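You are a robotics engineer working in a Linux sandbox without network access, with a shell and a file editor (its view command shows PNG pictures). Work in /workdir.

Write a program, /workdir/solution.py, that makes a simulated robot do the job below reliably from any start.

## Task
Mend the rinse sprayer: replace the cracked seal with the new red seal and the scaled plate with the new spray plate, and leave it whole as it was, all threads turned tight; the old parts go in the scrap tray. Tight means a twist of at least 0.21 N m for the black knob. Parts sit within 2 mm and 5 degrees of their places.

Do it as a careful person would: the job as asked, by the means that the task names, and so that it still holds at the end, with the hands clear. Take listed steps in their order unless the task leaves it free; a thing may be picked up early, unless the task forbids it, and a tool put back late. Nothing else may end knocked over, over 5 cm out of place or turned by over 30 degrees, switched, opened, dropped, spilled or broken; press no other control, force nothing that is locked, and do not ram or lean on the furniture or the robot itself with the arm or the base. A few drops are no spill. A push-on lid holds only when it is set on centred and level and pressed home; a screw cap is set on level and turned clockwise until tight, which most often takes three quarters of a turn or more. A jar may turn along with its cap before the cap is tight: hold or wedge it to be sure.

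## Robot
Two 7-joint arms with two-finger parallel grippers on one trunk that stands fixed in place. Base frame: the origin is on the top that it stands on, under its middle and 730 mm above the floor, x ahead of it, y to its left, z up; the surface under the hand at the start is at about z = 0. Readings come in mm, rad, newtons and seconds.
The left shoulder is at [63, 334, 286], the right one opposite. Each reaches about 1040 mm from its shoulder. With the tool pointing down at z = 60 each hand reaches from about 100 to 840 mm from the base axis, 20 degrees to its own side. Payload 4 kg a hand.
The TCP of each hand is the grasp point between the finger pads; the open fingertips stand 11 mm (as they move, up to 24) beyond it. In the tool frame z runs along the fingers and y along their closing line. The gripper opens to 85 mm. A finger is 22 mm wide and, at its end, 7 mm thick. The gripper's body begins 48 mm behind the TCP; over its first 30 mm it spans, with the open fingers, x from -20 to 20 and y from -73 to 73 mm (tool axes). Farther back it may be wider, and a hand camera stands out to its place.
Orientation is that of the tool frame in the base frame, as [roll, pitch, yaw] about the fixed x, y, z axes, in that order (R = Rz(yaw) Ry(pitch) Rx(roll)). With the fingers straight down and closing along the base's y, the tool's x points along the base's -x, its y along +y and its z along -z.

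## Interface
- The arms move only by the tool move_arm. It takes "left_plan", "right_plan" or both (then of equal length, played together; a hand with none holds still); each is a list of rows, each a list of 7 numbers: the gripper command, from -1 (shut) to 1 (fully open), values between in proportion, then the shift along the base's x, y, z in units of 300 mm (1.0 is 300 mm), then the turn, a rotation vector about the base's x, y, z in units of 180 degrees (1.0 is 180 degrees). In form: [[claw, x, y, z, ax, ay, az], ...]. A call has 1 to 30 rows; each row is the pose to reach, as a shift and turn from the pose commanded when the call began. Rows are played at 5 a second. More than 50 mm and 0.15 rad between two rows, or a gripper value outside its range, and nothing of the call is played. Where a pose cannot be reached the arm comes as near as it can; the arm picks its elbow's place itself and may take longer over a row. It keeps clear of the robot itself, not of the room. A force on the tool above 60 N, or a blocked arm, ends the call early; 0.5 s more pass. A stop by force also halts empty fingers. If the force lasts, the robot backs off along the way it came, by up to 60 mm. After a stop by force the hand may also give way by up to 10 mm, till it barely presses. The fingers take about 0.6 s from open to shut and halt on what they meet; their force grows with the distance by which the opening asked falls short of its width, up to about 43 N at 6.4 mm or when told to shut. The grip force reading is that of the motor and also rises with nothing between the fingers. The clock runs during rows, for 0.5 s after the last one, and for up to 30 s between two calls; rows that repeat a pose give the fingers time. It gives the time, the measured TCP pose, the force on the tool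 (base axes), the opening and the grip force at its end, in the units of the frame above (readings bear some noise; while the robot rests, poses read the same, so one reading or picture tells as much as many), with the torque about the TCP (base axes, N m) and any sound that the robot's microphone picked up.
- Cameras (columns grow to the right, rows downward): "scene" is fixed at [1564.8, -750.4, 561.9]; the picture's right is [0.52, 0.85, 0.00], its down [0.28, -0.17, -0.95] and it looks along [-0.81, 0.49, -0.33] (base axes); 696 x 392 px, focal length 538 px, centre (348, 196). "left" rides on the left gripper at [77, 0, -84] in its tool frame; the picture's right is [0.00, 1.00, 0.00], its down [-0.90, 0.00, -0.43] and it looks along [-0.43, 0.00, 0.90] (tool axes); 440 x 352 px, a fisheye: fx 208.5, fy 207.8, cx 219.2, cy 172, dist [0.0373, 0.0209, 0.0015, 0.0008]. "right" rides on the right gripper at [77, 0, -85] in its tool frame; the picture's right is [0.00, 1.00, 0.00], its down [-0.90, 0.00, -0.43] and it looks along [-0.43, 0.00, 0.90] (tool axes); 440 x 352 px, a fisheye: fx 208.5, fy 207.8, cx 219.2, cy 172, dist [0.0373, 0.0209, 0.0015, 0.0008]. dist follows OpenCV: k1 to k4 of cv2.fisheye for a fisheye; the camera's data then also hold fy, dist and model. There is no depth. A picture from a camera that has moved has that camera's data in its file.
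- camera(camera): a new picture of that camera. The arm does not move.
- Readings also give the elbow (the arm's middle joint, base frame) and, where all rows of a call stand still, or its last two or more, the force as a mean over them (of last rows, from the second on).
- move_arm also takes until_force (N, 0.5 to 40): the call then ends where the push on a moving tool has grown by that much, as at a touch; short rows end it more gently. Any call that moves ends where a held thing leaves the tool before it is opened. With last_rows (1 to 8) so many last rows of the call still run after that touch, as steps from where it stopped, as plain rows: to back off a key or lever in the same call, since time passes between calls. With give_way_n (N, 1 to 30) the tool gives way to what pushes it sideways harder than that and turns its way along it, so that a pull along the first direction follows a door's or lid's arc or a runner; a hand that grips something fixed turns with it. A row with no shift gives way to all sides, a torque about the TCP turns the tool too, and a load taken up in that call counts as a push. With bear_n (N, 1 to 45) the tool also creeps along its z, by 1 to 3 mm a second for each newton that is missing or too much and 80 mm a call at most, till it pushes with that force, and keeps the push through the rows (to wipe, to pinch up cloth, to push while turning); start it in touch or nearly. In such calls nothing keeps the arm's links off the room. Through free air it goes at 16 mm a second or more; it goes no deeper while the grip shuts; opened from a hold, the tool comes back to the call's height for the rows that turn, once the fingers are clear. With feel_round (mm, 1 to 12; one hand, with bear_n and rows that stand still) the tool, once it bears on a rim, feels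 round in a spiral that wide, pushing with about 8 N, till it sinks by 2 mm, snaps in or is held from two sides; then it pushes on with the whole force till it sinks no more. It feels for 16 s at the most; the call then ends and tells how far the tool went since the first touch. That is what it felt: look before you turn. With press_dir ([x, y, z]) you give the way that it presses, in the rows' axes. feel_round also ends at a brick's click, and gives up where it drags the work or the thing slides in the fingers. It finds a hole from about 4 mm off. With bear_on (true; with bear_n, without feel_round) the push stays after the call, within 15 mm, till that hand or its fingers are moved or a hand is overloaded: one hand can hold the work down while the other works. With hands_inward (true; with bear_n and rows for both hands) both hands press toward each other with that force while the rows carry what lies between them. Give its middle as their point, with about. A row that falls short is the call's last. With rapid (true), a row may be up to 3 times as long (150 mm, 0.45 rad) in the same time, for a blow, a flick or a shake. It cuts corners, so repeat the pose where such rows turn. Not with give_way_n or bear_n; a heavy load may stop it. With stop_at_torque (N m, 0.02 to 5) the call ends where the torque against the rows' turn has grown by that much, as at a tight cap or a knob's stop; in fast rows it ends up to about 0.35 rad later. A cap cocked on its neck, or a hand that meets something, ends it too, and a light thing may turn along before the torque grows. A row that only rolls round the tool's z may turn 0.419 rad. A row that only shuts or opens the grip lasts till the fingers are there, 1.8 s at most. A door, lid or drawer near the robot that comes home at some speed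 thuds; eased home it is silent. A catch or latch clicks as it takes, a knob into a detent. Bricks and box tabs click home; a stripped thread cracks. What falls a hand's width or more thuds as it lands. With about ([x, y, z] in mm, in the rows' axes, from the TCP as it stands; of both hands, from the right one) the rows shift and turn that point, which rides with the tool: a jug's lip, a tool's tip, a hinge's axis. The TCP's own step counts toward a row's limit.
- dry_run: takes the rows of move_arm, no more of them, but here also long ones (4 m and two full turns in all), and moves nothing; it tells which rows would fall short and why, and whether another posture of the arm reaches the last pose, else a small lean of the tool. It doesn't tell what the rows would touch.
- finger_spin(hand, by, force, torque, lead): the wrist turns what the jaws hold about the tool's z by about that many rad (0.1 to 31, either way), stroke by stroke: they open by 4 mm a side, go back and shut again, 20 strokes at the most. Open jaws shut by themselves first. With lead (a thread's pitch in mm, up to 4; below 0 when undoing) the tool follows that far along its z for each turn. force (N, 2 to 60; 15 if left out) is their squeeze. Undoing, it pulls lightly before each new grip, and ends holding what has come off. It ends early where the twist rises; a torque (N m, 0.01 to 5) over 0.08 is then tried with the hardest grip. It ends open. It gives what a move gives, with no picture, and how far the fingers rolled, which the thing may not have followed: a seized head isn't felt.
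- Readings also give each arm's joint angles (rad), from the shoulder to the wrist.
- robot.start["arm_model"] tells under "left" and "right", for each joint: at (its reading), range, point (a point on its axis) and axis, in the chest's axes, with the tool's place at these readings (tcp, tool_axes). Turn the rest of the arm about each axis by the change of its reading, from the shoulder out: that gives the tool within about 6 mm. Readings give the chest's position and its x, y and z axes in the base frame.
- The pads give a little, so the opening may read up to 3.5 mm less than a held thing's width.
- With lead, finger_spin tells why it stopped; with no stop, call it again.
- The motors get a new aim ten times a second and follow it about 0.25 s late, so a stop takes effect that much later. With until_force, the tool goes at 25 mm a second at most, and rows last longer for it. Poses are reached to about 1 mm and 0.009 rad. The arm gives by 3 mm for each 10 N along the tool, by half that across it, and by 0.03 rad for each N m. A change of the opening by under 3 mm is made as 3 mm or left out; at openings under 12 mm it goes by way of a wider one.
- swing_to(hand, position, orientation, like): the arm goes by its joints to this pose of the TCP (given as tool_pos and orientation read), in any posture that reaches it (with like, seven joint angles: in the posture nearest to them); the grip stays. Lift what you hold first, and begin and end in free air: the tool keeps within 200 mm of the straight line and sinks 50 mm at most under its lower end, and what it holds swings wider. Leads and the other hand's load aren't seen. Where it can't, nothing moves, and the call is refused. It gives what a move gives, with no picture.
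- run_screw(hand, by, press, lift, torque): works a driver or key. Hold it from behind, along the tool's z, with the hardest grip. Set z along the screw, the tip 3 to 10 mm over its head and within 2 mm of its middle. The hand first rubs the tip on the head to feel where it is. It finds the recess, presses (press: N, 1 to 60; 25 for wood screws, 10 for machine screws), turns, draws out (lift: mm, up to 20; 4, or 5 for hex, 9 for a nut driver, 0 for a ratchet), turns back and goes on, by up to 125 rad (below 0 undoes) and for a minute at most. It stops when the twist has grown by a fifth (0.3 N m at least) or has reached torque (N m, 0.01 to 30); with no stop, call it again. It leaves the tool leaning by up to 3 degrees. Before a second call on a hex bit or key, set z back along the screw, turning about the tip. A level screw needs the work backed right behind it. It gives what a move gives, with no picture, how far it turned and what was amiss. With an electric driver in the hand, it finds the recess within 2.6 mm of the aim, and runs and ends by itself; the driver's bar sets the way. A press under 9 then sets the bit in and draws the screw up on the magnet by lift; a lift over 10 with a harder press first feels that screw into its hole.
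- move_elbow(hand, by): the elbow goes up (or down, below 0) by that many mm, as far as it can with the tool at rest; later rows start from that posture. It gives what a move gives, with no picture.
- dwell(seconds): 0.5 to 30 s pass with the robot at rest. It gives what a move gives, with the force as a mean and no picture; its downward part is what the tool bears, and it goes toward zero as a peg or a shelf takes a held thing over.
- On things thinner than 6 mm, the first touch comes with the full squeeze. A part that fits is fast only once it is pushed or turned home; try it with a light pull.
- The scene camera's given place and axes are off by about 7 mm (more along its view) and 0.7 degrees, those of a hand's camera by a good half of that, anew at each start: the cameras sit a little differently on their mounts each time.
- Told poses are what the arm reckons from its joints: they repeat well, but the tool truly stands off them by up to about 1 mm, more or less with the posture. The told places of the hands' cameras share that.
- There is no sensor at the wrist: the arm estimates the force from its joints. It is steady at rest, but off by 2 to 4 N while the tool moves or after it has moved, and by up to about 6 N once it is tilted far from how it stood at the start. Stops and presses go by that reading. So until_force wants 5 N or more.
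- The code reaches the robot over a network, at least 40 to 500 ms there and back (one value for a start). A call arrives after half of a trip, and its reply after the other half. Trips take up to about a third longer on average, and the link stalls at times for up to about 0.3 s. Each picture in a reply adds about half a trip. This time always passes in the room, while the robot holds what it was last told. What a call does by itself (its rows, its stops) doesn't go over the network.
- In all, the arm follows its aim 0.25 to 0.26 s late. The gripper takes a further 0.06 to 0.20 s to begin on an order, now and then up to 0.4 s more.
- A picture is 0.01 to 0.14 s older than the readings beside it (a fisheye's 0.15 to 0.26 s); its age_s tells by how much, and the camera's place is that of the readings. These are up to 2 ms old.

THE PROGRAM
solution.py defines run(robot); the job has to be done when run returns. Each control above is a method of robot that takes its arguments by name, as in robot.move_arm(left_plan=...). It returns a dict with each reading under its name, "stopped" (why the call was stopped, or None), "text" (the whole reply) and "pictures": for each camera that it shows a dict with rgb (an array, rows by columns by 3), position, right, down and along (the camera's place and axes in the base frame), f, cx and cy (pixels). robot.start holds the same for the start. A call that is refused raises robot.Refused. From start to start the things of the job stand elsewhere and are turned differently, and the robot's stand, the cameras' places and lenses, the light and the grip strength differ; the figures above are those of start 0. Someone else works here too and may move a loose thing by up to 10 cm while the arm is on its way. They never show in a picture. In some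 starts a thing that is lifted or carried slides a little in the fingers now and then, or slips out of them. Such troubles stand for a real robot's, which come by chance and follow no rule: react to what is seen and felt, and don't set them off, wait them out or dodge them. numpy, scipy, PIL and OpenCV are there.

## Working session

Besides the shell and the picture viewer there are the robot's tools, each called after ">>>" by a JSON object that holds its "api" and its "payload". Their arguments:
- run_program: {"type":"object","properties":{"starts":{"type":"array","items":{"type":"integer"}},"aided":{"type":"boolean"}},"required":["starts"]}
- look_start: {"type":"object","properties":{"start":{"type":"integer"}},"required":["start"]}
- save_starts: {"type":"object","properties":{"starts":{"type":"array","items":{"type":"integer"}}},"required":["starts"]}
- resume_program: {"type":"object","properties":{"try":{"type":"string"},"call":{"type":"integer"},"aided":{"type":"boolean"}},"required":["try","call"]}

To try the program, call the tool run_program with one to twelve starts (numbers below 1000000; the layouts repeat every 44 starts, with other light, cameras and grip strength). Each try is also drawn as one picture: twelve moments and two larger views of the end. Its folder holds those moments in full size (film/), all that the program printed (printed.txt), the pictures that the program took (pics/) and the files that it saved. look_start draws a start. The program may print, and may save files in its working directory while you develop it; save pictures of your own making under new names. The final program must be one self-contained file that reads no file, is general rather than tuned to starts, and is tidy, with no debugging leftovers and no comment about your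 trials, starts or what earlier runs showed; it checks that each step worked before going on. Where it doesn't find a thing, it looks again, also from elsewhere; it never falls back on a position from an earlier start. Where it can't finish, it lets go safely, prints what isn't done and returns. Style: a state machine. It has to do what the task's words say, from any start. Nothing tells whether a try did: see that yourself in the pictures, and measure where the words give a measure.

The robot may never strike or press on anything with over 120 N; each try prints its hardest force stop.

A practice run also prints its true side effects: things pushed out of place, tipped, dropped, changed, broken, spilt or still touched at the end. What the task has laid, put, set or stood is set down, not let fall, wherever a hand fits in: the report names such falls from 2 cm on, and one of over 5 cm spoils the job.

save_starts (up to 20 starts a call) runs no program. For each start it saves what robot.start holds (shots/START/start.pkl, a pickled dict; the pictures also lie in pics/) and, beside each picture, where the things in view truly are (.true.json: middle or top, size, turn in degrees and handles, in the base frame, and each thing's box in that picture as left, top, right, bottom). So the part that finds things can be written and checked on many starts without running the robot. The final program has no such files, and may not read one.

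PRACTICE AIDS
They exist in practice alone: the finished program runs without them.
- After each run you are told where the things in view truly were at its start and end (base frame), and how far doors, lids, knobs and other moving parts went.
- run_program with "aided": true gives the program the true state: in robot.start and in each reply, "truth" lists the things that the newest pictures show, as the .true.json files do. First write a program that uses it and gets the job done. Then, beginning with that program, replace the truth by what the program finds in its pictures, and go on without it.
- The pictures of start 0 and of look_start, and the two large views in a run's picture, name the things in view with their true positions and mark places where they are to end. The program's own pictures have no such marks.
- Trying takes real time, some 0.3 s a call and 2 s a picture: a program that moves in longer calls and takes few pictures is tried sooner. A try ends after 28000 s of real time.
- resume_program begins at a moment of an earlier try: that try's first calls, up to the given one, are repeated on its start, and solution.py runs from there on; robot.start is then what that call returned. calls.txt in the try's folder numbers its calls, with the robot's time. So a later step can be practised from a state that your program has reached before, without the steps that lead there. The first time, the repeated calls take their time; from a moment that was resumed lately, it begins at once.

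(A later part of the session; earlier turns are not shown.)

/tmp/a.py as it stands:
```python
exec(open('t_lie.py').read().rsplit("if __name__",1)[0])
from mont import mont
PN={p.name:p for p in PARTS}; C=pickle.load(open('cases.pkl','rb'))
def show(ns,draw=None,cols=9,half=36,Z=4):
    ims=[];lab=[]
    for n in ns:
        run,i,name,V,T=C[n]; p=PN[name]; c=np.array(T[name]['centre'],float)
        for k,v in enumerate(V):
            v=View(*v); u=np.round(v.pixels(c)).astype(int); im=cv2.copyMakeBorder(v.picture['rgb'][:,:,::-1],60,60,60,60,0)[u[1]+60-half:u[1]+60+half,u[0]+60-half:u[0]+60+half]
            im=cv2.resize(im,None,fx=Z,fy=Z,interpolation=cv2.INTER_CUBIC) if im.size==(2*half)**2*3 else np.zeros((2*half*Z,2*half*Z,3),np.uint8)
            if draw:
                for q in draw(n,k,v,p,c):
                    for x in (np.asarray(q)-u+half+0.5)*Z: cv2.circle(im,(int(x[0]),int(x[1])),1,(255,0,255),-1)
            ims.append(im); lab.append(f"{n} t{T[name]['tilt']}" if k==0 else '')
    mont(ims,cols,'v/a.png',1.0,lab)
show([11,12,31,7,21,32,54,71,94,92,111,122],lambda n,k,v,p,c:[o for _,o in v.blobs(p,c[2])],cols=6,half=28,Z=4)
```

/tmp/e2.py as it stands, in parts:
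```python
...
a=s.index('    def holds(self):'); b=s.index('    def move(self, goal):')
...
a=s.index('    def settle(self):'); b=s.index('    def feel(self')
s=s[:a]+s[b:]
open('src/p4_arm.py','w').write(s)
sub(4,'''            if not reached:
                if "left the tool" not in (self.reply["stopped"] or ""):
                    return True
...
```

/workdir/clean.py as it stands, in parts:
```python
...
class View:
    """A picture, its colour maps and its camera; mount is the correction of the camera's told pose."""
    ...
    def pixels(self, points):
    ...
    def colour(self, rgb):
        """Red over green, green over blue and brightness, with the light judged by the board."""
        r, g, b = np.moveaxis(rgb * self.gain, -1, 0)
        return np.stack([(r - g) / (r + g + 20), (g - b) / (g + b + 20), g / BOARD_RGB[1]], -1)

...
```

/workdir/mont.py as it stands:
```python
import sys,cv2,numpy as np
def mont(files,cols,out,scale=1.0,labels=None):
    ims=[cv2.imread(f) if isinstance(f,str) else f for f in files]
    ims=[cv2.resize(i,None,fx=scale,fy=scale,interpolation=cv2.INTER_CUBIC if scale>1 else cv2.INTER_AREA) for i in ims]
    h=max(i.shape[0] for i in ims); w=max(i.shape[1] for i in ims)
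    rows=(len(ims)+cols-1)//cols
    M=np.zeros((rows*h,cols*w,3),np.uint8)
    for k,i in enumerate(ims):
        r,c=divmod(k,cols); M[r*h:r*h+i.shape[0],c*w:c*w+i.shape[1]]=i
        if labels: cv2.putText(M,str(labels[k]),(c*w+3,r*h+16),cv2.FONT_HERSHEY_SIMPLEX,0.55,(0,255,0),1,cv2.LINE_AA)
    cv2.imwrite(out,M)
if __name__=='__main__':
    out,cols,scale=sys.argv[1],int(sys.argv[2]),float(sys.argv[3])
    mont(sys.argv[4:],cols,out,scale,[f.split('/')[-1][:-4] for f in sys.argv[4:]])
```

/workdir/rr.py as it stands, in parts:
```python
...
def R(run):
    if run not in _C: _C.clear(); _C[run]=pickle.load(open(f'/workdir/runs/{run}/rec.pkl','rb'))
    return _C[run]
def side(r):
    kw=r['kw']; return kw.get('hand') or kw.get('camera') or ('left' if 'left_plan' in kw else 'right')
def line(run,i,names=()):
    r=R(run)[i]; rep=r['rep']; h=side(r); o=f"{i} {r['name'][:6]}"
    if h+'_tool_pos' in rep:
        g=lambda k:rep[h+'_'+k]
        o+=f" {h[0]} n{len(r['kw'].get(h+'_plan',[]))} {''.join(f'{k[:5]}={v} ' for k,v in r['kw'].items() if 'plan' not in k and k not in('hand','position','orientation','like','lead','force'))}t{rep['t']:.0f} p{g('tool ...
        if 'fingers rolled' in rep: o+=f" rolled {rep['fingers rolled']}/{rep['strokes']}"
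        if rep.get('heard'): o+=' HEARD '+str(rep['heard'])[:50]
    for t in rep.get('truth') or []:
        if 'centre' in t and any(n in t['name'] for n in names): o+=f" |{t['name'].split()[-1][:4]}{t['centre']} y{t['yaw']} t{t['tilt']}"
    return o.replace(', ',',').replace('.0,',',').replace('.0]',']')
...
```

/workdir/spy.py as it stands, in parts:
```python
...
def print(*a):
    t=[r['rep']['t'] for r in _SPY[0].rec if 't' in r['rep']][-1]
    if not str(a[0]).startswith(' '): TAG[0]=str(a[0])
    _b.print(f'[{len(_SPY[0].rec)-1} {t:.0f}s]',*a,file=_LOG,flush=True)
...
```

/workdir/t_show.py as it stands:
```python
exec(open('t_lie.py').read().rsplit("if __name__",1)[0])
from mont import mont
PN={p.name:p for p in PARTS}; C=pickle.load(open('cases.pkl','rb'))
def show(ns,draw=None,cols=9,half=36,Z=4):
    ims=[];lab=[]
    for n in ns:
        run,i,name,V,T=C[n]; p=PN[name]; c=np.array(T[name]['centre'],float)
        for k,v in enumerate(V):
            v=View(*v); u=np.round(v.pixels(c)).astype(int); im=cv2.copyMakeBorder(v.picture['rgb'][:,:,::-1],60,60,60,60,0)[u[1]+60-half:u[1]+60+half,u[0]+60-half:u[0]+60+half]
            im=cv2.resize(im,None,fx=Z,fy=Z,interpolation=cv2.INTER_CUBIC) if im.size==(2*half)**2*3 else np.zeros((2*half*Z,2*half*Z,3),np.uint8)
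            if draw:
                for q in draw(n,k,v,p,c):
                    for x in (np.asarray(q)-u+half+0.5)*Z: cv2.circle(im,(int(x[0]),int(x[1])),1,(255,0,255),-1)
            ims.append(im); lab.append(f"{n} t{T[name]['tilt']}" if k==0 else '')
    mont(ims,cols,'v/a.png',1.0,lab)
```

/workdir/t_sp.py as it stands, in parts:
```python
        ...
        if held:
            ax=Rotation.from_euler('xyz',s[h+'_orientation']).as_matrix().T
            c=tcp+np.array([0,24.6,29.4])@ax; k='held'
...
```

View /workdir/v/a.png

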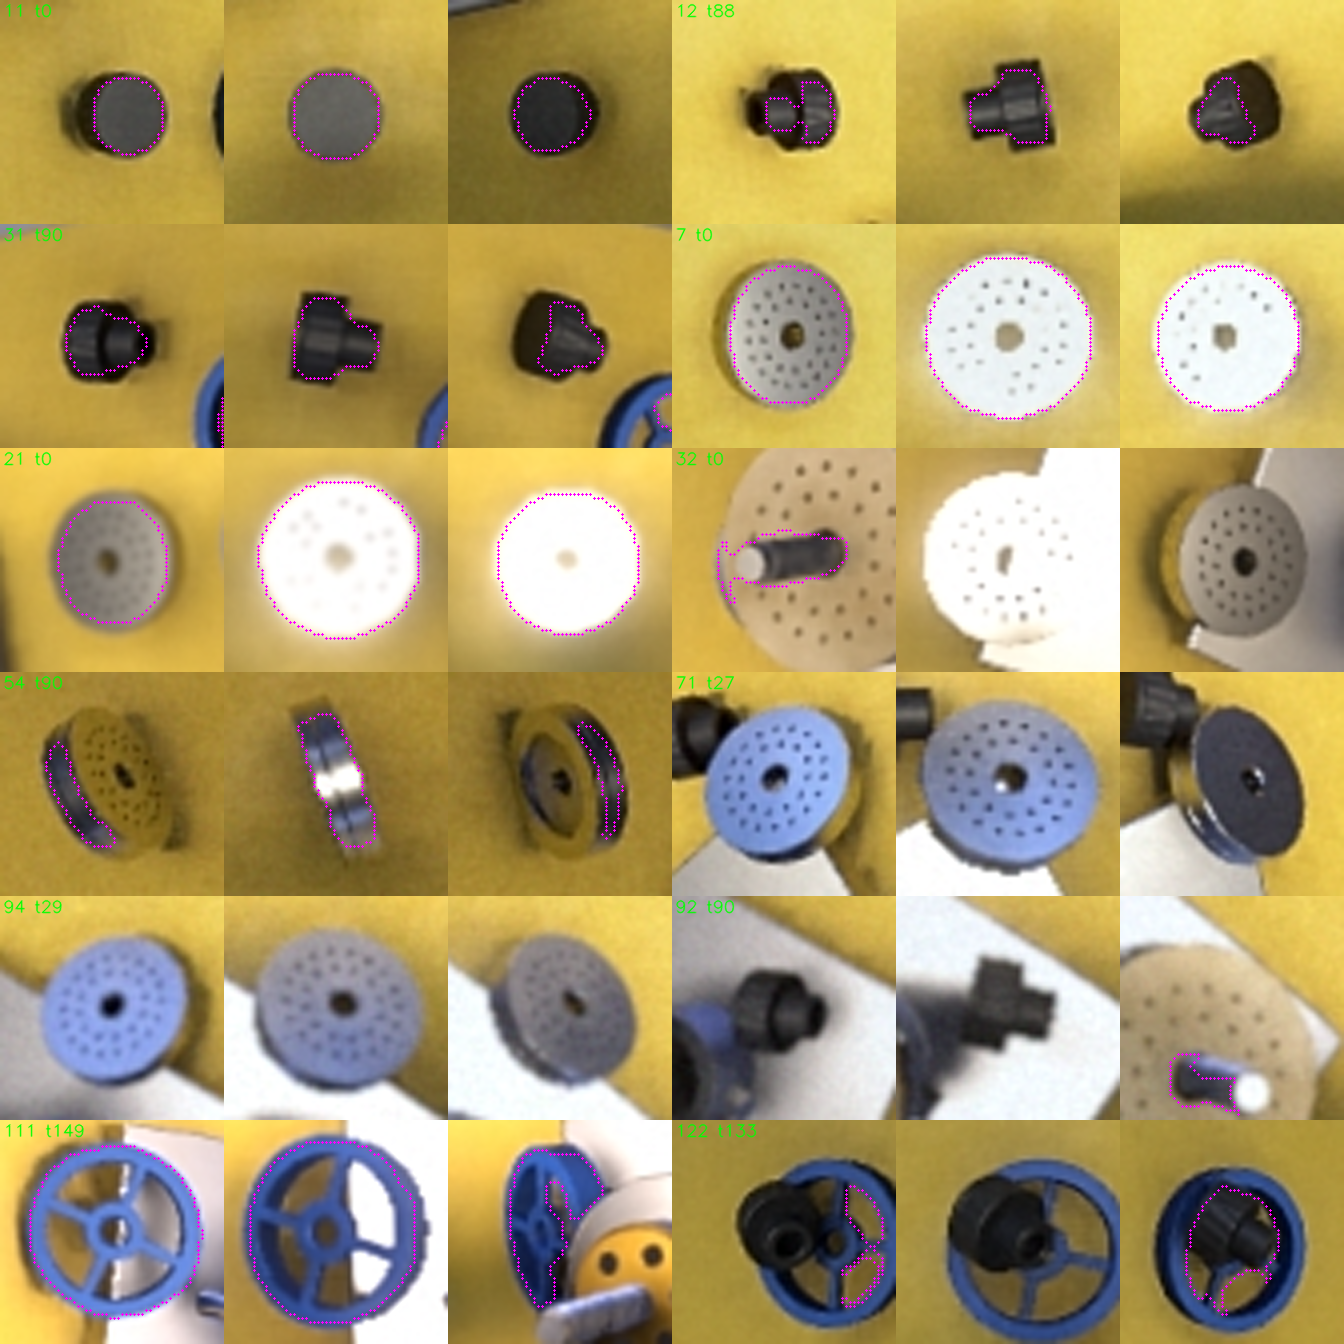

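```bash
cd /workdir; cat > rj.py <<'E'
from rr import *
run=sys.argv[1]; rec=R(run)
for i in range(int(sys.argv[2]),int(sys.argv[3])+1):
    r=rec[i]; rep=r['rep']; h=side(r)
    if h+'_tool_pos' not in rep: continue
    from scipy.spatial.transform import Rotation
    M=Rotation.from_euler('xyz',rep[h+'_orientation']).as_matrix(); x,y,z=M.T
    ex=[f"{k}:{v}" for k,v in rep.items() if 'reach' in k or 'short' in k or 'itself' in k]
    T=''.join(f" |{[int(c) for c in t['centre']]}t{t['tilt']}" for t in rep.get('truth') or [] if 'centre' in t and any(n in t['name'] for n in sys.argv[4:]))
    print(f"{i} {r['name'][:4]} {h[0]} p{[round(c) for c in rep[h+'_tool_pos']]} h{np.arctan2(y[0],-y[1]):.2f} l{np.arctan2(x[2],-z[2]):.2f} q{[round(q,1) for q in rep[h+'_joint angles']]} e{[round(c) for c in rep[h+'_elbow']]} w{rep[h+'_grip_width']:.0f}{T} {(rep['stopped'] or '')[15:95]} {' '.join(ex)[:110]}".replace(', ',','))
E
python3 rj.py 016_start183 344 360 knob; echo; python3 rj.py 016_start177 338 350 scaled; echo; python3 rj.py 016_start185 376 398
```

```text
345 move l p[327,309,205] h-0.01 l-0.00 q[0.2,0.0,0.1,2.2,-0.0,0.9,-0.0] e[79,332,706] w44 |[394,150,22]t90  
347 move l p[396,161,205] h1.50 l-0.62 q[0.1,0.3,0.2,2.1,-0.8,1.0,-0.9] e[194,321,685] w44 |[394,150,22]t90  
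348 move l p[395,162,76] h1.50 l-0.62 q[0.0,0.6,0.1,2.2,-1.1,0.8,-0.5] e[308,330,626] w44 |[394,150,22]t90  
349 move l p[396,161,42] h1.50 l-0.62 q[0.0,0.7,0.1,2.2,-1.2,0.7,-0.3] e[339,331,601] w44 |[394,150,22]t90  
350 move l p[396,161,42] h1.50 l-0.62 q[0.0,0.7,0.1,2.2,-1.2,0.7,-0.3] e[339,331,600] w28 |[395,150,22]t90  
351 move l p[396,161,77] h1.50 l-0.62 q[0.0,0.6,0.1,2.2,-1.1,0.8,-0.5] e[307,325,626] w28 |[395,150,58]t90  
352 move l p[396,162,218] h1.50 l-0.62 q[0.1,0.3,0.2,2.0,-0.8,1.1,-0.9] e[183,320,688] w28 |[395,151,199]t90  
353 move l p[335,176,218] h-0.51 l0.00 q[0.4,0.1,-0.1,2.0,0.0,1.0,-0.0] e[113,314,703] w28 |[338,175,195]t54  
355 move l p[397,159,205] h-1.29 l-0.00 q[0.3,0.3,-0.2,1.9,0.1,1.0,0.7] e[178,301,689] w28 |[398,156,183]t55  
356 move l p[396,160,205] h-1.30 l1.22 q[-1.1,1.0,-1.0,2.4,-1.2,0.5,2.8] e[209,641,527] w28 |[402,138,200]t16  
357 move l p[397,160,186] h-1.30 l1.21 q[-1.1,1.0,-1.0,2.4,-1.2,0.4,2.9] e[223,648,509] w28 |[402,139,181]t15 4 (left hand): the arm was blocked (upper arm on something outside); the command 
358 move l p[396,161,205] h-1.29 l1.22 q[-1.1,1.0,-1.0,2.4,-1.2,0.5,2.8] e[209,636,534] w28 |[402,139,200]t15  
359 move l p[336,177,217] h-0.51 l0.00 q[-1.6,-0.4,-1.7,2.0,-0.5,1.1,0.6] e[53,147,665] w28 |[338,176,195]t54  

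339 move l p[729,250,206] h-1.57 l0.40 q[-0.1,1.0,-0.1,0.6,-0.3,1.5,1.6] e[415,368,509] w58 |[791,221,29]t40  
341 move l p[767,223,205] h-0.12 l0.18 q[0.3,1.0,0.4,0.7,-0.3,1.4,0.1] e[400,248,520] w65 |[791,221,29]t40  
342 move l p[781,222,79] h-0.12 l0.17 q[0.3,1.1,0.3,0.8,-0.3,1.1,0.1] e[427,241,472] w65 |[791,221,29]t40  
343 move l p[781,221,45] h-0.12 l0.17 q[0.3,1.1,0.3,0.8,-0.4,1.1,0.1] e[433,234,456] w65 |[791,221,29]t40  
344 move l p[781,221,46] h-0.12 l0.17 q[0.3,1.1,0.3,0.8,-0.4,1.1,0.1] e[433,235,456] w51 |[791,221,29]t40  
345 move l p[782,221,80] h-0.12 l0.17 q[0.3,1.1,0.4,0.8,-0.3,1.1,0.1] e[426,237,471] w51 |[791,222,64]t40  
346 move l p[758,224,231] h-0.12 l0.17 q[0.3,0.9,0.4,0.6,-0.3,1.4,0.1] e[392,251,531] w51 |[768,225,214]t40  
347 move l p[836,207,204] h-0.15 l0.38 q[0.2,1.0,0.3,0.6,-0.3,1.1,0.1] e[408,247,507] w51 |[849,208,190]t52  
349 move l p[832,210,204] h0.10 l0.27 q[0.2,1.2,0.5,0.0,-0.4,1.6,-0.3] e[454,261,417] w51 |[843,213,189]t45  left hand out of reach,approached as far as the arm can:row 7 (row 7: joint 4 at its end (1 is at the shoulde
350 move l p[830,210,204] h0.13 l0.27 q[0.2,1.3,0.5,0.0,-0.5,1.6,-0.3] e[454,258,415] w51 |[841,213,188]t45  left hand out of reach,approached as far as the arm can:row 3 (row 3: joint 4 at its end (1 is at the shoulde

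376 move l p[532,338,67] h0.02 l-0.00 q[2.5,-1.0,2.1,1.8,1.0,1.0,-0.8] e[337,529,532] w64  
377 move l p[532,338,31] h0.02 l0.00 q[2.5,-1.0,2.2,1.8,1.0,1.0,-0.8] e[353,528,515] w64  
379 move l p[533,338,32] h0.02 l0.01 q[2.5,-1.0,2.2,1.8,1.0,1.0,-0.8] e[352,528,515] w50  
380 move l p[532,338,66] h0.02 l0.00 q[2.5,-0.9,2.1,1.8,1.0,1.0,-0.8] e[337,526,535] w50  
381 move l p[533,338,205] h0.02 l0.00 q[2.4,-0.8,1.9,1.6,0.8,1.3,-0.6] e[284,515,591] w50  
382 move l p[447,87,205] h-0.61 l-0.25 q[3.1,-1.1,1.6,1.4,0.9,1.8,-0.7] e[433,348,480] w50  left hand out of reach,approached as far as the arm can:row 13 (row 13: joint 1 at its end (1 is at the shoul
383 move l p[448,88,205] h-0.61 l-0.25 q[3.1,-1.1,1.6,1.4,0.9,1.8,-0.7] e[433,349,481] w50  left hand out of reach,approached as far as the arm can:row 1 (row 1: joint 1 at its end (1 is at the shoulde
384 move l p[448,88,205] h-0.61 l-0.25 q[3.1,-1.1,1.6,1.4,0.9,1.8,-0.7] e[433,349,480] w50  left hand out of reach,approached as far as the arm can:row 1 (row 1: joint 1 at its end (1 is at the shoulde
385 move l p[448,88,205] h-0.61 l-0.25 q[3.1,-1.1,1.6,1.4,0.9,1.8,-0.7] e[433,349,480] w50  left hand out of reach,approached as far as the arm can:row 1 (row 1: joint 1 at its end (1 is at the shoulde
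386 move l p[448,88,205] h-0.61 l-0.25 q[3.1,-1.1,1.6,1.4,0.9,1.8,-0.7] e[433,349,480] w50  left hand out of reach,approached as far as the arm can:row 1 (row 1: joint 1 at its end (1 is at the shoulde
387 move l p[448,88,205] h-0.61 l-0.25 q[3.1,-1.1,1.6,1.4,0.9,1.8,-0.7] e[433,349,480] w50  left hand out of reach,approached as far as the arm can:row 1 (row 1: joint 1 at its end (1 is at the shoulde
388 move l p[563,187,205] h-0.94 l0.15 q[2.6,-1.2,1.4,1.6,1.2,1.6,-0.2] e[407,505,449] w50  
389 move l p[574,215,205] h-0.94 l0.16 q[2.6,-1.2,1.4,1.5,1.2,1.6,-0.1] e[398,524,445] w76  
390 move l p[574,215,205] h-0.94 l0.16 q[2.6,-1.2,1.4,1.5,1.2,1.6,-0.1] e[398,524,445] w0  
391 move l p[574,215,205] h-0.94 l0.16 q[2.6,-1.2,1.4,1.5,1.2,1.6,-0.1] e[398,524,445] w58  
392 move l p[413,200,205] h-0.35 l0.01 q[2.6,-1.0,1.4,1.9,1.0,1.5,-1.0] e[357,509,525] w58  
394 move l p[499,232,250] h-0.22 l-0.01 q[2.6,-1.0,1.4,1.6,1.0,1.7,-0.9] e[358,511,521] w58  
396 move l p[484,39,212] h-0.03 l0.00 q[3.1,-1.0,1.6,1.4,1.0,1.6,-1.3] e[414,346,513] w58  left hand out of reach,approached as far as the arm can:row 7 (row 7: joint 1 at its end (1 is at the shoulde
397 move l p[485,39,211] h-0.02 l0.00 q[3.1,-1.0,1.6,1.4,1.0,1.6,-1.3] e[414,346,513] w58  left hand out of reach,approached as far as the arm can:row 1 (row 1: joint 1 at its end (1 is at the shoulde
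398 move l p[485,39,211] h-0.02 l0.00 q[3.1,-1.0,1.6,1.4,1.0,1.6,-1.3] e[414,346,513] w58  left hand out of reach,approached as far as the arm can:row 1 (row 1: joint 1 at its end (1 is at the shoulde
```

View /workdir/runs/016_start183/film.png

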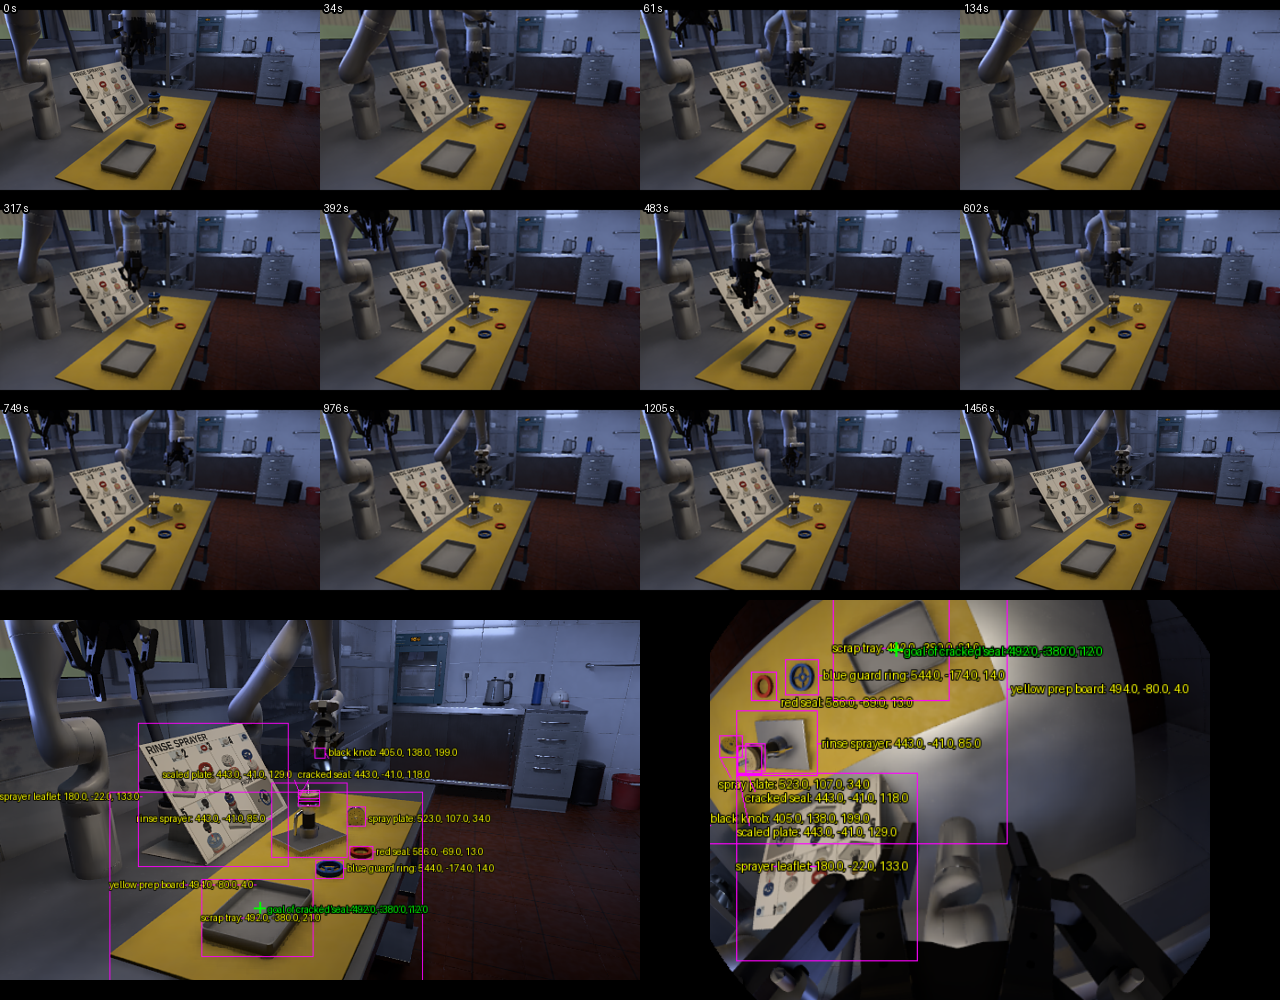

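```bash
cd /workdir; grep -n "scaled" runs/016_start176/log.txt | cut -c1-90 | tr '\n' ';'; echo; i=$(grep "fetch: scaled" runs/016_start176/log.txt | head -1 | sed 's/\[\([0-9]*\) .*/\1/'); python3 rj.py 016_start176 $((i-13)) $((i+20)) scaled | sed 's/ q\[.*\] w/ w/'; grep -n "scaled" runs/016_start200/log.txt | cut -c1-90 | tr '\n' ';'; echo; python3 rj.py 016_start183 150 196 "spray plate" | sed 's/ q\[.*\] e/ e/' | awk '{k=$NF; if($0~/l1\./||$0~/l0\.[7-9]/||$0~/swin/||$0~/l-0\.[56]/) print}' | cut -c1-150
```

```text
55:[345 872s] lift off: scaled plate;56:[352 889s] scrap: scaled plate;58:[355 895s]   the scaled plate is not in the fingers;59:[356 897s] search: scaled plate;60:[360 902s] examine: scaled plate;61:[366 910s] fetch: scaled plate;62:[366 910s]   the hand has no room or reach for the scaled plate;63:[366 910s] scrap: scaled plate;64:[368 914s]   RESULT ok scaled plate n=4 [359, -231, 18] tilt 0;
353 move r p[381,-227,205] h-0.11 l0.15 w52 |[384,-228,188]t8  
354 move r p[354,-242,206] h-0.12 l0.16 w76 |[359,-231,18]t0  
355 move r p[355,-242,206] h-0.12 l0.16 w0 |[359,-231,18]t0  
356 move r p[355,-242,206] h-0.12 l0.16 w58 |[359,-231,18]t0  
357 move r p[578,-253,205] h0.14 l0.00 w58 |[359,-231,18]t0  
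359 move r p[281,-264,250] h0.29 l0.00 w58 |[359,-231,18]t0  
361 move r p[257,-296,205] h1.57 l-0.00 w58 |[359,-231,18]t0  
363 move r p[359,-307,205] h1.57 l-0.00 w58 |[359,-231,18]t0  
365 move r p[529,-307,205] h1.57 l0.01 w58 |[359,-231,18]t0  
367 move r p[241,-236,205] h0.49 l-0.00 w58 |[359,-231,18]t0  
369 move r p[403,-302,205] h0.08 l0.00 w58 |[359,-231,18]t0  
371 move r p[476,-271,205] h0.09 l0.00 w17 |[359,-231,18]t0  
372 move r p[476,-271,72] h0.09 l0.00 w17 |[359,-231,18]t0  
373 move r p[477,-271,38] h0.09 l-0.01 w17 |[359,-231,18]t0  
375 move r p[477,-271,38] h0.09 l-0.01 w8 |[359,-231,18]t0  
376 move r p[477,-271,73] h0.09 l-0.01 w8 |[359,-231,18]t0  
377 move r p[477,-271,205] h0.10 l-0.00 w8 |[359,-231,18]t0  
378 move r p[497,-284,205] h0.47 l0.37 w8 |[359,-231,18]t0  
379 move r p[478,-261,205] h0.48 l0.37 w29 |[359,-231,18]t0  
380 move r p[478,-261,205] h0.48 l0.37 w0 |[359,-231,18]t0  
381 move r p[478,-261,205] h0.48 l0.37 w14 |[359,-231,18]t0  
382 move r p[579,-253,205] h0.15 l-0.00 w14 |[359,-231,18]t0  
384 move r p[402,-273,250] h0.16 l0.01 w14 |[359,-231,18]t0  
386 move r p[345,-347,205] h1.57 l-0.01 w14 |[359,-231,18]t0  
66:[461 980s] lift off: scaled plate;67:[468 996s] scrap: scaled plate;69:[471 1002s]   the scaled plate is not in the fingers;70:[472 1003s] search: scaled plate;71:[476 1008s] examine: scaled plate;72:[482 1016s] fetch: scaled plate;73:[482 1016s]   the hand has no room or reach for the scaled plate;74:[482 1016s] scrap: scaled plate;75:[484 1019s]   RESULT ok scaled plate n=4 [363, -169, 18] tilt 0;
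181 move l p[480,135,205] h-0.44 l-0.62 e[402,250,518] w64 |[475,138,14]t180  
182 move l p[480,136,68] h-0.44 l-0.62 e[433,246,462] w64 |[475,138,14]t180  
183 move l p[481,135,34] h-0.44 l-0.62 e[441,242,442] w64 |[475,138,14]t180  
184 move l p[481,135,34] h-0.44 l-0.62 e[441,242,442] w52 |[474,138,14]t180  
185 move l p[480,135,69] h-0.43 l-0.62 e[433,245,462] w52 |[474,138,49]t180  
186 move l p[481,135,231] h-0.44 l-0.62 e[396,248,526] w52 |[475,138,211]t180  
190 move l p[512,132,205] h-1.07 l1.20 e[276,651,452] w52 |[522,113,204]t76  
191 move l p[512,132,70] h-1.07 l1.20 e[320,658,329] w52 |[522,113,69]t76  
192 move l p[513,132,52] h-1.07 l1.20 e[322,659,309] w52 |[522,113,50]t76  
193 move l p[513,132,36] h-1.07 l1.20 e[321,660,291] w52 |[523,114,35]t76 16 (left hand): the force on the tool changed by as much as was asked; the c
194 move l p[513,132,36] h-1.07 l1.20 e[321,660,291] w58 |[521,107,33]t90  
195 move l p[513,133,36] h-1.07 l1.20 e[321,660,291] w85 |[523,107,34]t90  
196 move l p[512,132,71] h-1.07 l1.20 e[320,658,329] w85 |[523,107,34]t90  
```

```bash
cd /workdir; cat t_show.py - > /tmp/a.py <<'E'
ims=[];lab=[]
ns=[n for n,c in enumerate(C) if c[2]=='black knob']; print([(n,C[n][4]['black knob']['tilt']) for n in ns])
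for n in [11,12,31,58,81,92,118,122,ns[7]]:
    run,i,name,V,T=C[n]; c=np.array(T[name]['centre'],float)
    for k in (0,1):
        v=View(*V[k]); u=np.round(v.pixels(c)).astype(int); col=v.colour(v.rgb); h=26
        cut=lambda im:cv2.resize(cv2.copyMakeBorder(im,60,60,60,60,0)[u[1]+60-h:u[1]+60+h,u[0]+60-h:u[0]+60+h],None,fx=3,fy=3,interpolation=cv2.INTER_NEAREST)
        f=lambda x,a,b:cv2.applyColorMap(np.uint8(np.clip((x-a)/(b-a),0,1)*255),cv2.COLORMAP_JET)
        ims+=[cut(v.picture['rgb'][:,:,::-1]),cut(f(col[...,0],-.2,.2)),cut(f(col[...,1],-.2,.4)),cut(f(col[...,2],0,1.2))]; lab+=[str(n),'','','']
mont(ims,8,'v/a.png',1.0,lab)
E
python3 - < /tmp/a.py
```

```text
[(0, 90), (1, 0), (11, 0), (12, 88), (13, 0), (14, 90), (25, 180), (26, 180), (27, 180), (28, 90), (31, 90), (39, 59), (40, 0), (41, 90), (42, 0), (55, 0), (56, 90), (58, 90), (69, 90), (81, 0), (82, 0), (83, 88), (84, 0), (92, 90), (93, 90), (100, 90), (101, 0), (102, 90), (103, 0), (118, 90), (122, 133), (123, 156), (124, 160), (125, 180)]
```

View /workdir/v/a.png

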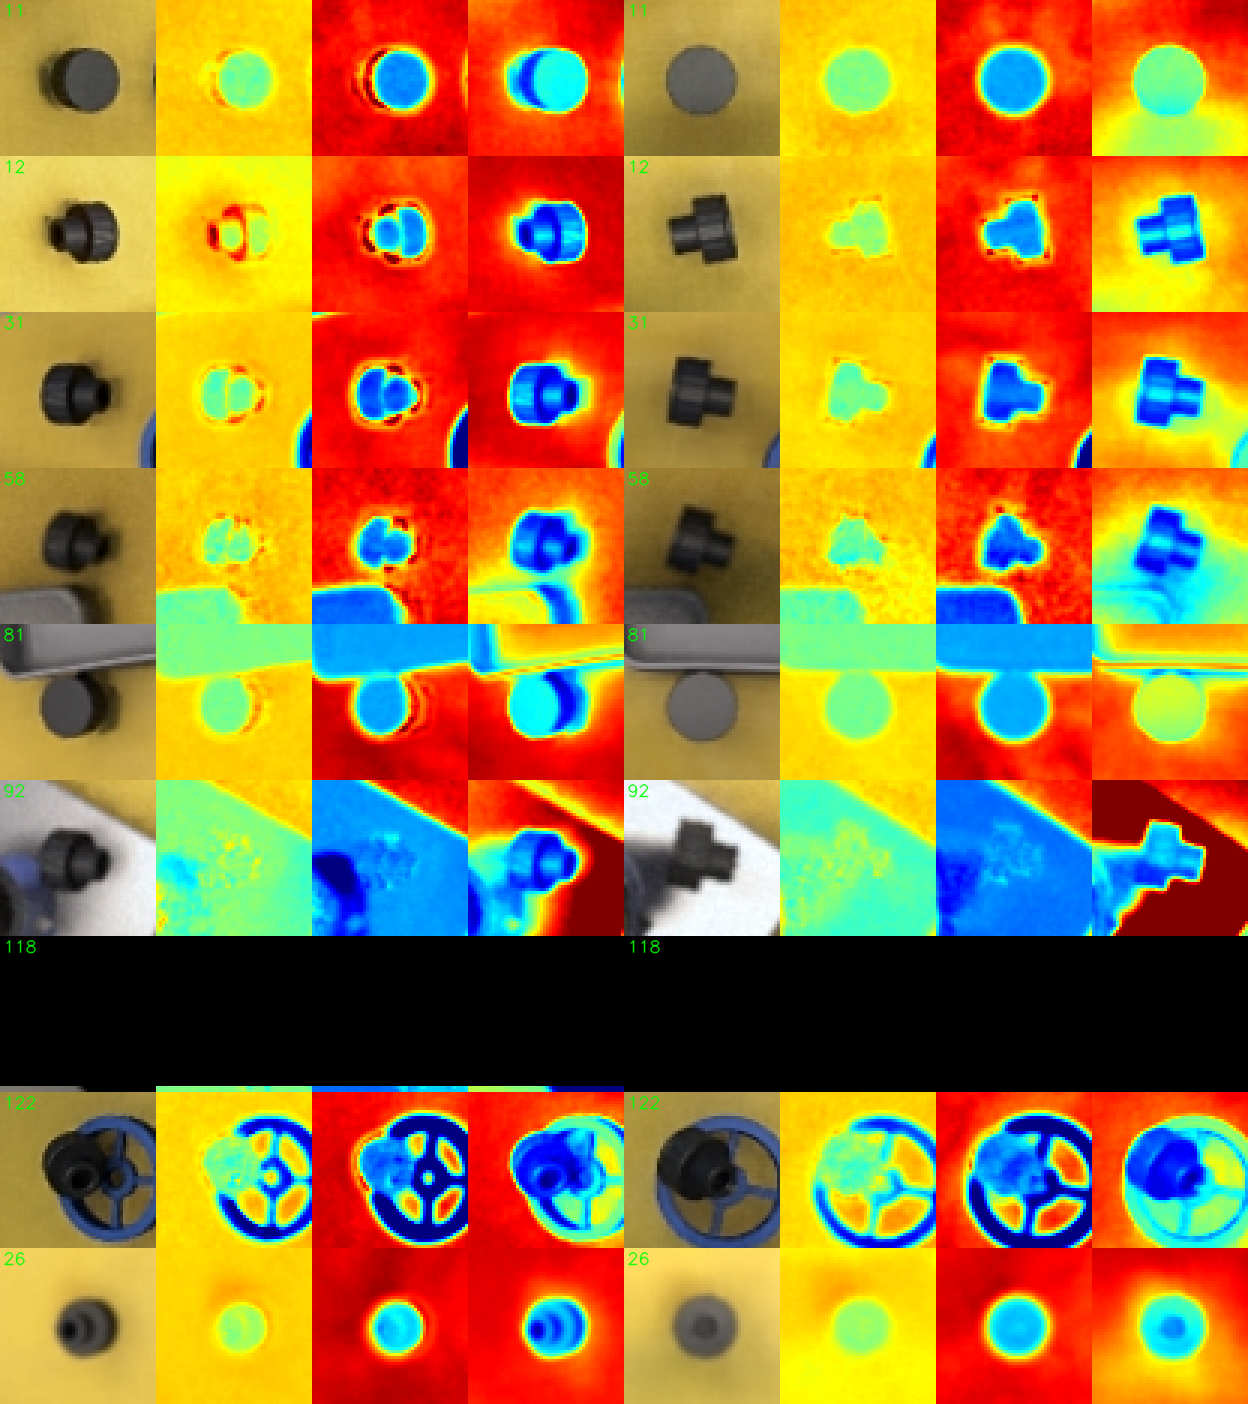

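```bash
cd /workdir && wc -l src/*.py && cat mk.sh && cat src/p1_head.py
```

```text
  139 src/p1_head.py
  262 src/p2_view.py
  144 src/p3_bench.py
  315 src/p4_arm.py
  473 src/p5_job.py
 1333 total
#!/bin/bash
cd /workdir; cat src/p[1-5]*.py > clean.py; if [ "$1" = final ]; then cp clean.py solution.py; else cat clean.py $@ spy.py > solution.py; fi
python3 -c "import ast;ast.parse(open('solution.py').read())"; python3 -m pyflakes clean.py 2>/dev/null; wc -l clean.py; awk 'length>120{print "long",FNR}' clean.py
"""Mends the rinse sprayer.

The knob is unscrewed, the guard ring, the scaled plate and the cracked seal are lifted off the stud,
the old parts are set in the scrap tray, and the new seal, the new plate, the ring and the knob go on
again. Everything is found in pictures just before it is touched, and every step is checked by
picture, grip or touch. Lengths are in mm and angles in rad, in the base frame.
"""
from collections import namedtuple
from dataclasses import dataclass, replace
from enum import Enum
from itertools import product

import cv2
import numpy as np
from scipy.ndimage import black_tophat
from scipy.optimize import least_squares
from scipy.spatial.transform import Rotation

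UP = np.array([0.0, 0.0, 1.0])
QUARTER = np.pi / 2


class Trouble(Exception):
    """A step did not work."""


def unit(angle):
    return np.stack([np.cos(angle), np.sin(angle)], -1)


def bearing(vector):
    return np.arctan2(vector[..., 1], vector[..., 0])


def wrap(angle, period=2 * np.pi):
    return (angle + period / 2) % period - period / 2


def norm(vector):
    return np.linalg.norm(vector, axis=-1)


def at_height(xy, z):
    xy = np.asarray(xy, float)
    return np.concatenate([xy, np.broadcast_to(z, xy.shape[:-1])[..., None]], -1)


def grid(centre, half, step):
    """A square of places round a centre; x runs along the columns."""
    span = step * np.arange(-np.ceil(half / step), np.ceil(half / step) + 1)
    return np.stack(np.meshgrid(centre[0] + span, centre[1] + span), -1)


@dataclass
class Box:
    """A rectangle that lies level."""
    centre: np.ndarray
    yaw: float
    size: tuple

    @property
    def axes(self):
        return unit(np.array([self.yaw, self.yaw + QUARTER]))

    def local(self, xy):
        return (xy - self.centre) @ self.axes.T

    def world(self, xy):
        return self.centre + np.asarray(xy) @ self.axes

    def outside(self, xy):
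        """Distance from the outline, negative within it."""
        over = np.abs(self.local(xy)) - np.array(self.size) / 2
        return norm(np.maximum(over, 0)) + np.minimum(over.max(-1), 0)


# ---------------------------------------------------------------- the things

BOARD_SIZE, BOARD_TOP, BOARD_RGB = (920, 350), 8, (185, 160, 75)
TRAY_SIZE, TRAY_FLOOR, TRAY_RIM = (170, 130), 12, 33
FOOT_SIZE, FOOT_TOP = (150, 120), 22
STUD_TOP = 161
PITCH = 1.25        # of the knob's thread
THREAD = 7.5        # how far the knob travels on it
TIGHT = 0.35        # N m; well over the 0.21 asked, as the arm only estimates the twist
ANY = (-9, 9)       # a colour range


@dataclass(frozen=True)
class Grip:
    """How the fingers take a part."""
    tips: float       # height of the fingertips over its underside
    opening: float    # of the fingers as they come
    squeeze: float    # the opening asked to hold it
    release: float    # the opening that lets it go
    width: tuple      # range of the opening read while it is held
    aside: float = 0  # of its middle from the TCP, along the closing line


@dataclass(frozen=True)
class Part:
    """A round part."""
    name: str
    radius: float
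    height: float
    seat: float      # height of its underside on the sprayer
    face: tuple      # radii between which its colour shows from above
    colour: tuple    # ranges of red over green, green over blue and brightness
    grip: Grip
    hub: float = 0   # height that a finger meets at its axis, where only that tells its two sides apart
    neck: float = 0  # height of a narrower foot

    @property
    def middle(self):
        """The height of the middle of its widest stretch."""
        return (self.neck + self.height) / 2

    def looks(self, colour):
        low, high = np.transpose(self.colour)
        return np.all((low < colour) & (colour < high), -1)


PLATE_GRIP = Grip(tips=2, opening=64, squeeze=0, release=58, width=(48, 55))
RING_ACROSS = Grip(tips=2, opening=72, squeeze=44, release=66, width=(43, 62))  # for any way that the ring lies

KNOB = Part("black knob", 13.3, 25, 140, (0.5, 3), ((-0.08, 0.08), (-0.17, 0.15), (-1, 0.8)),
            Grip(tips=12, opening=44, squeeze=0, release=44, width=(24, 31)), neck=10)
RING = Part("blue guard ring", 29.3, 12, 135, (24.5, 28), ((-1, -0.02), (-1, -0.13), (-1, 0.95)),
            Grip(tips=5.5, opening=17, squeeze=0, release=13.5, width=(5, 11.5), aside=25.1), hub=5)
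OLD_PLATE = Part("scaled plate", 26, 12, 123, (19, 24), ((-1, 0.08), (0.015, 0.18), (0.6, 9)), PLATE_GRIP)
OLD_SEAL = Part("cracked seal", 26, 10, 113, (19, 24), ((0.055, 0.2), (-1, 0.15), (-1, 0.62)),
                Grip(tips=1.5, opening=64, squeeze=30, release=58, width=(31.2, 55)))
NEW_SEAL = Part("red seal", 26, 10, 113, (19, 24), ((0.2, 1), ANY, ANY),
                Grip(tips=1.5, opening=64, squeeze=44, release=58, width=(42, 55)))
NEW_PLATE = Part("spray plate", 26, 12, 123, (19, 24), ((-0.07, 0.055), (-1, 0.035), ANY), PLATE_GRIP, hub=12)

# How a loose part lies: the tilt of its axis, and the direction that its top leans to unless it lies flat.
Lie = namedtuple("Lie", "tilt towards")
UPRIGHT, UPSIDE_DOWN = Lie(0.0, None), Lie(np.pi, None)
```

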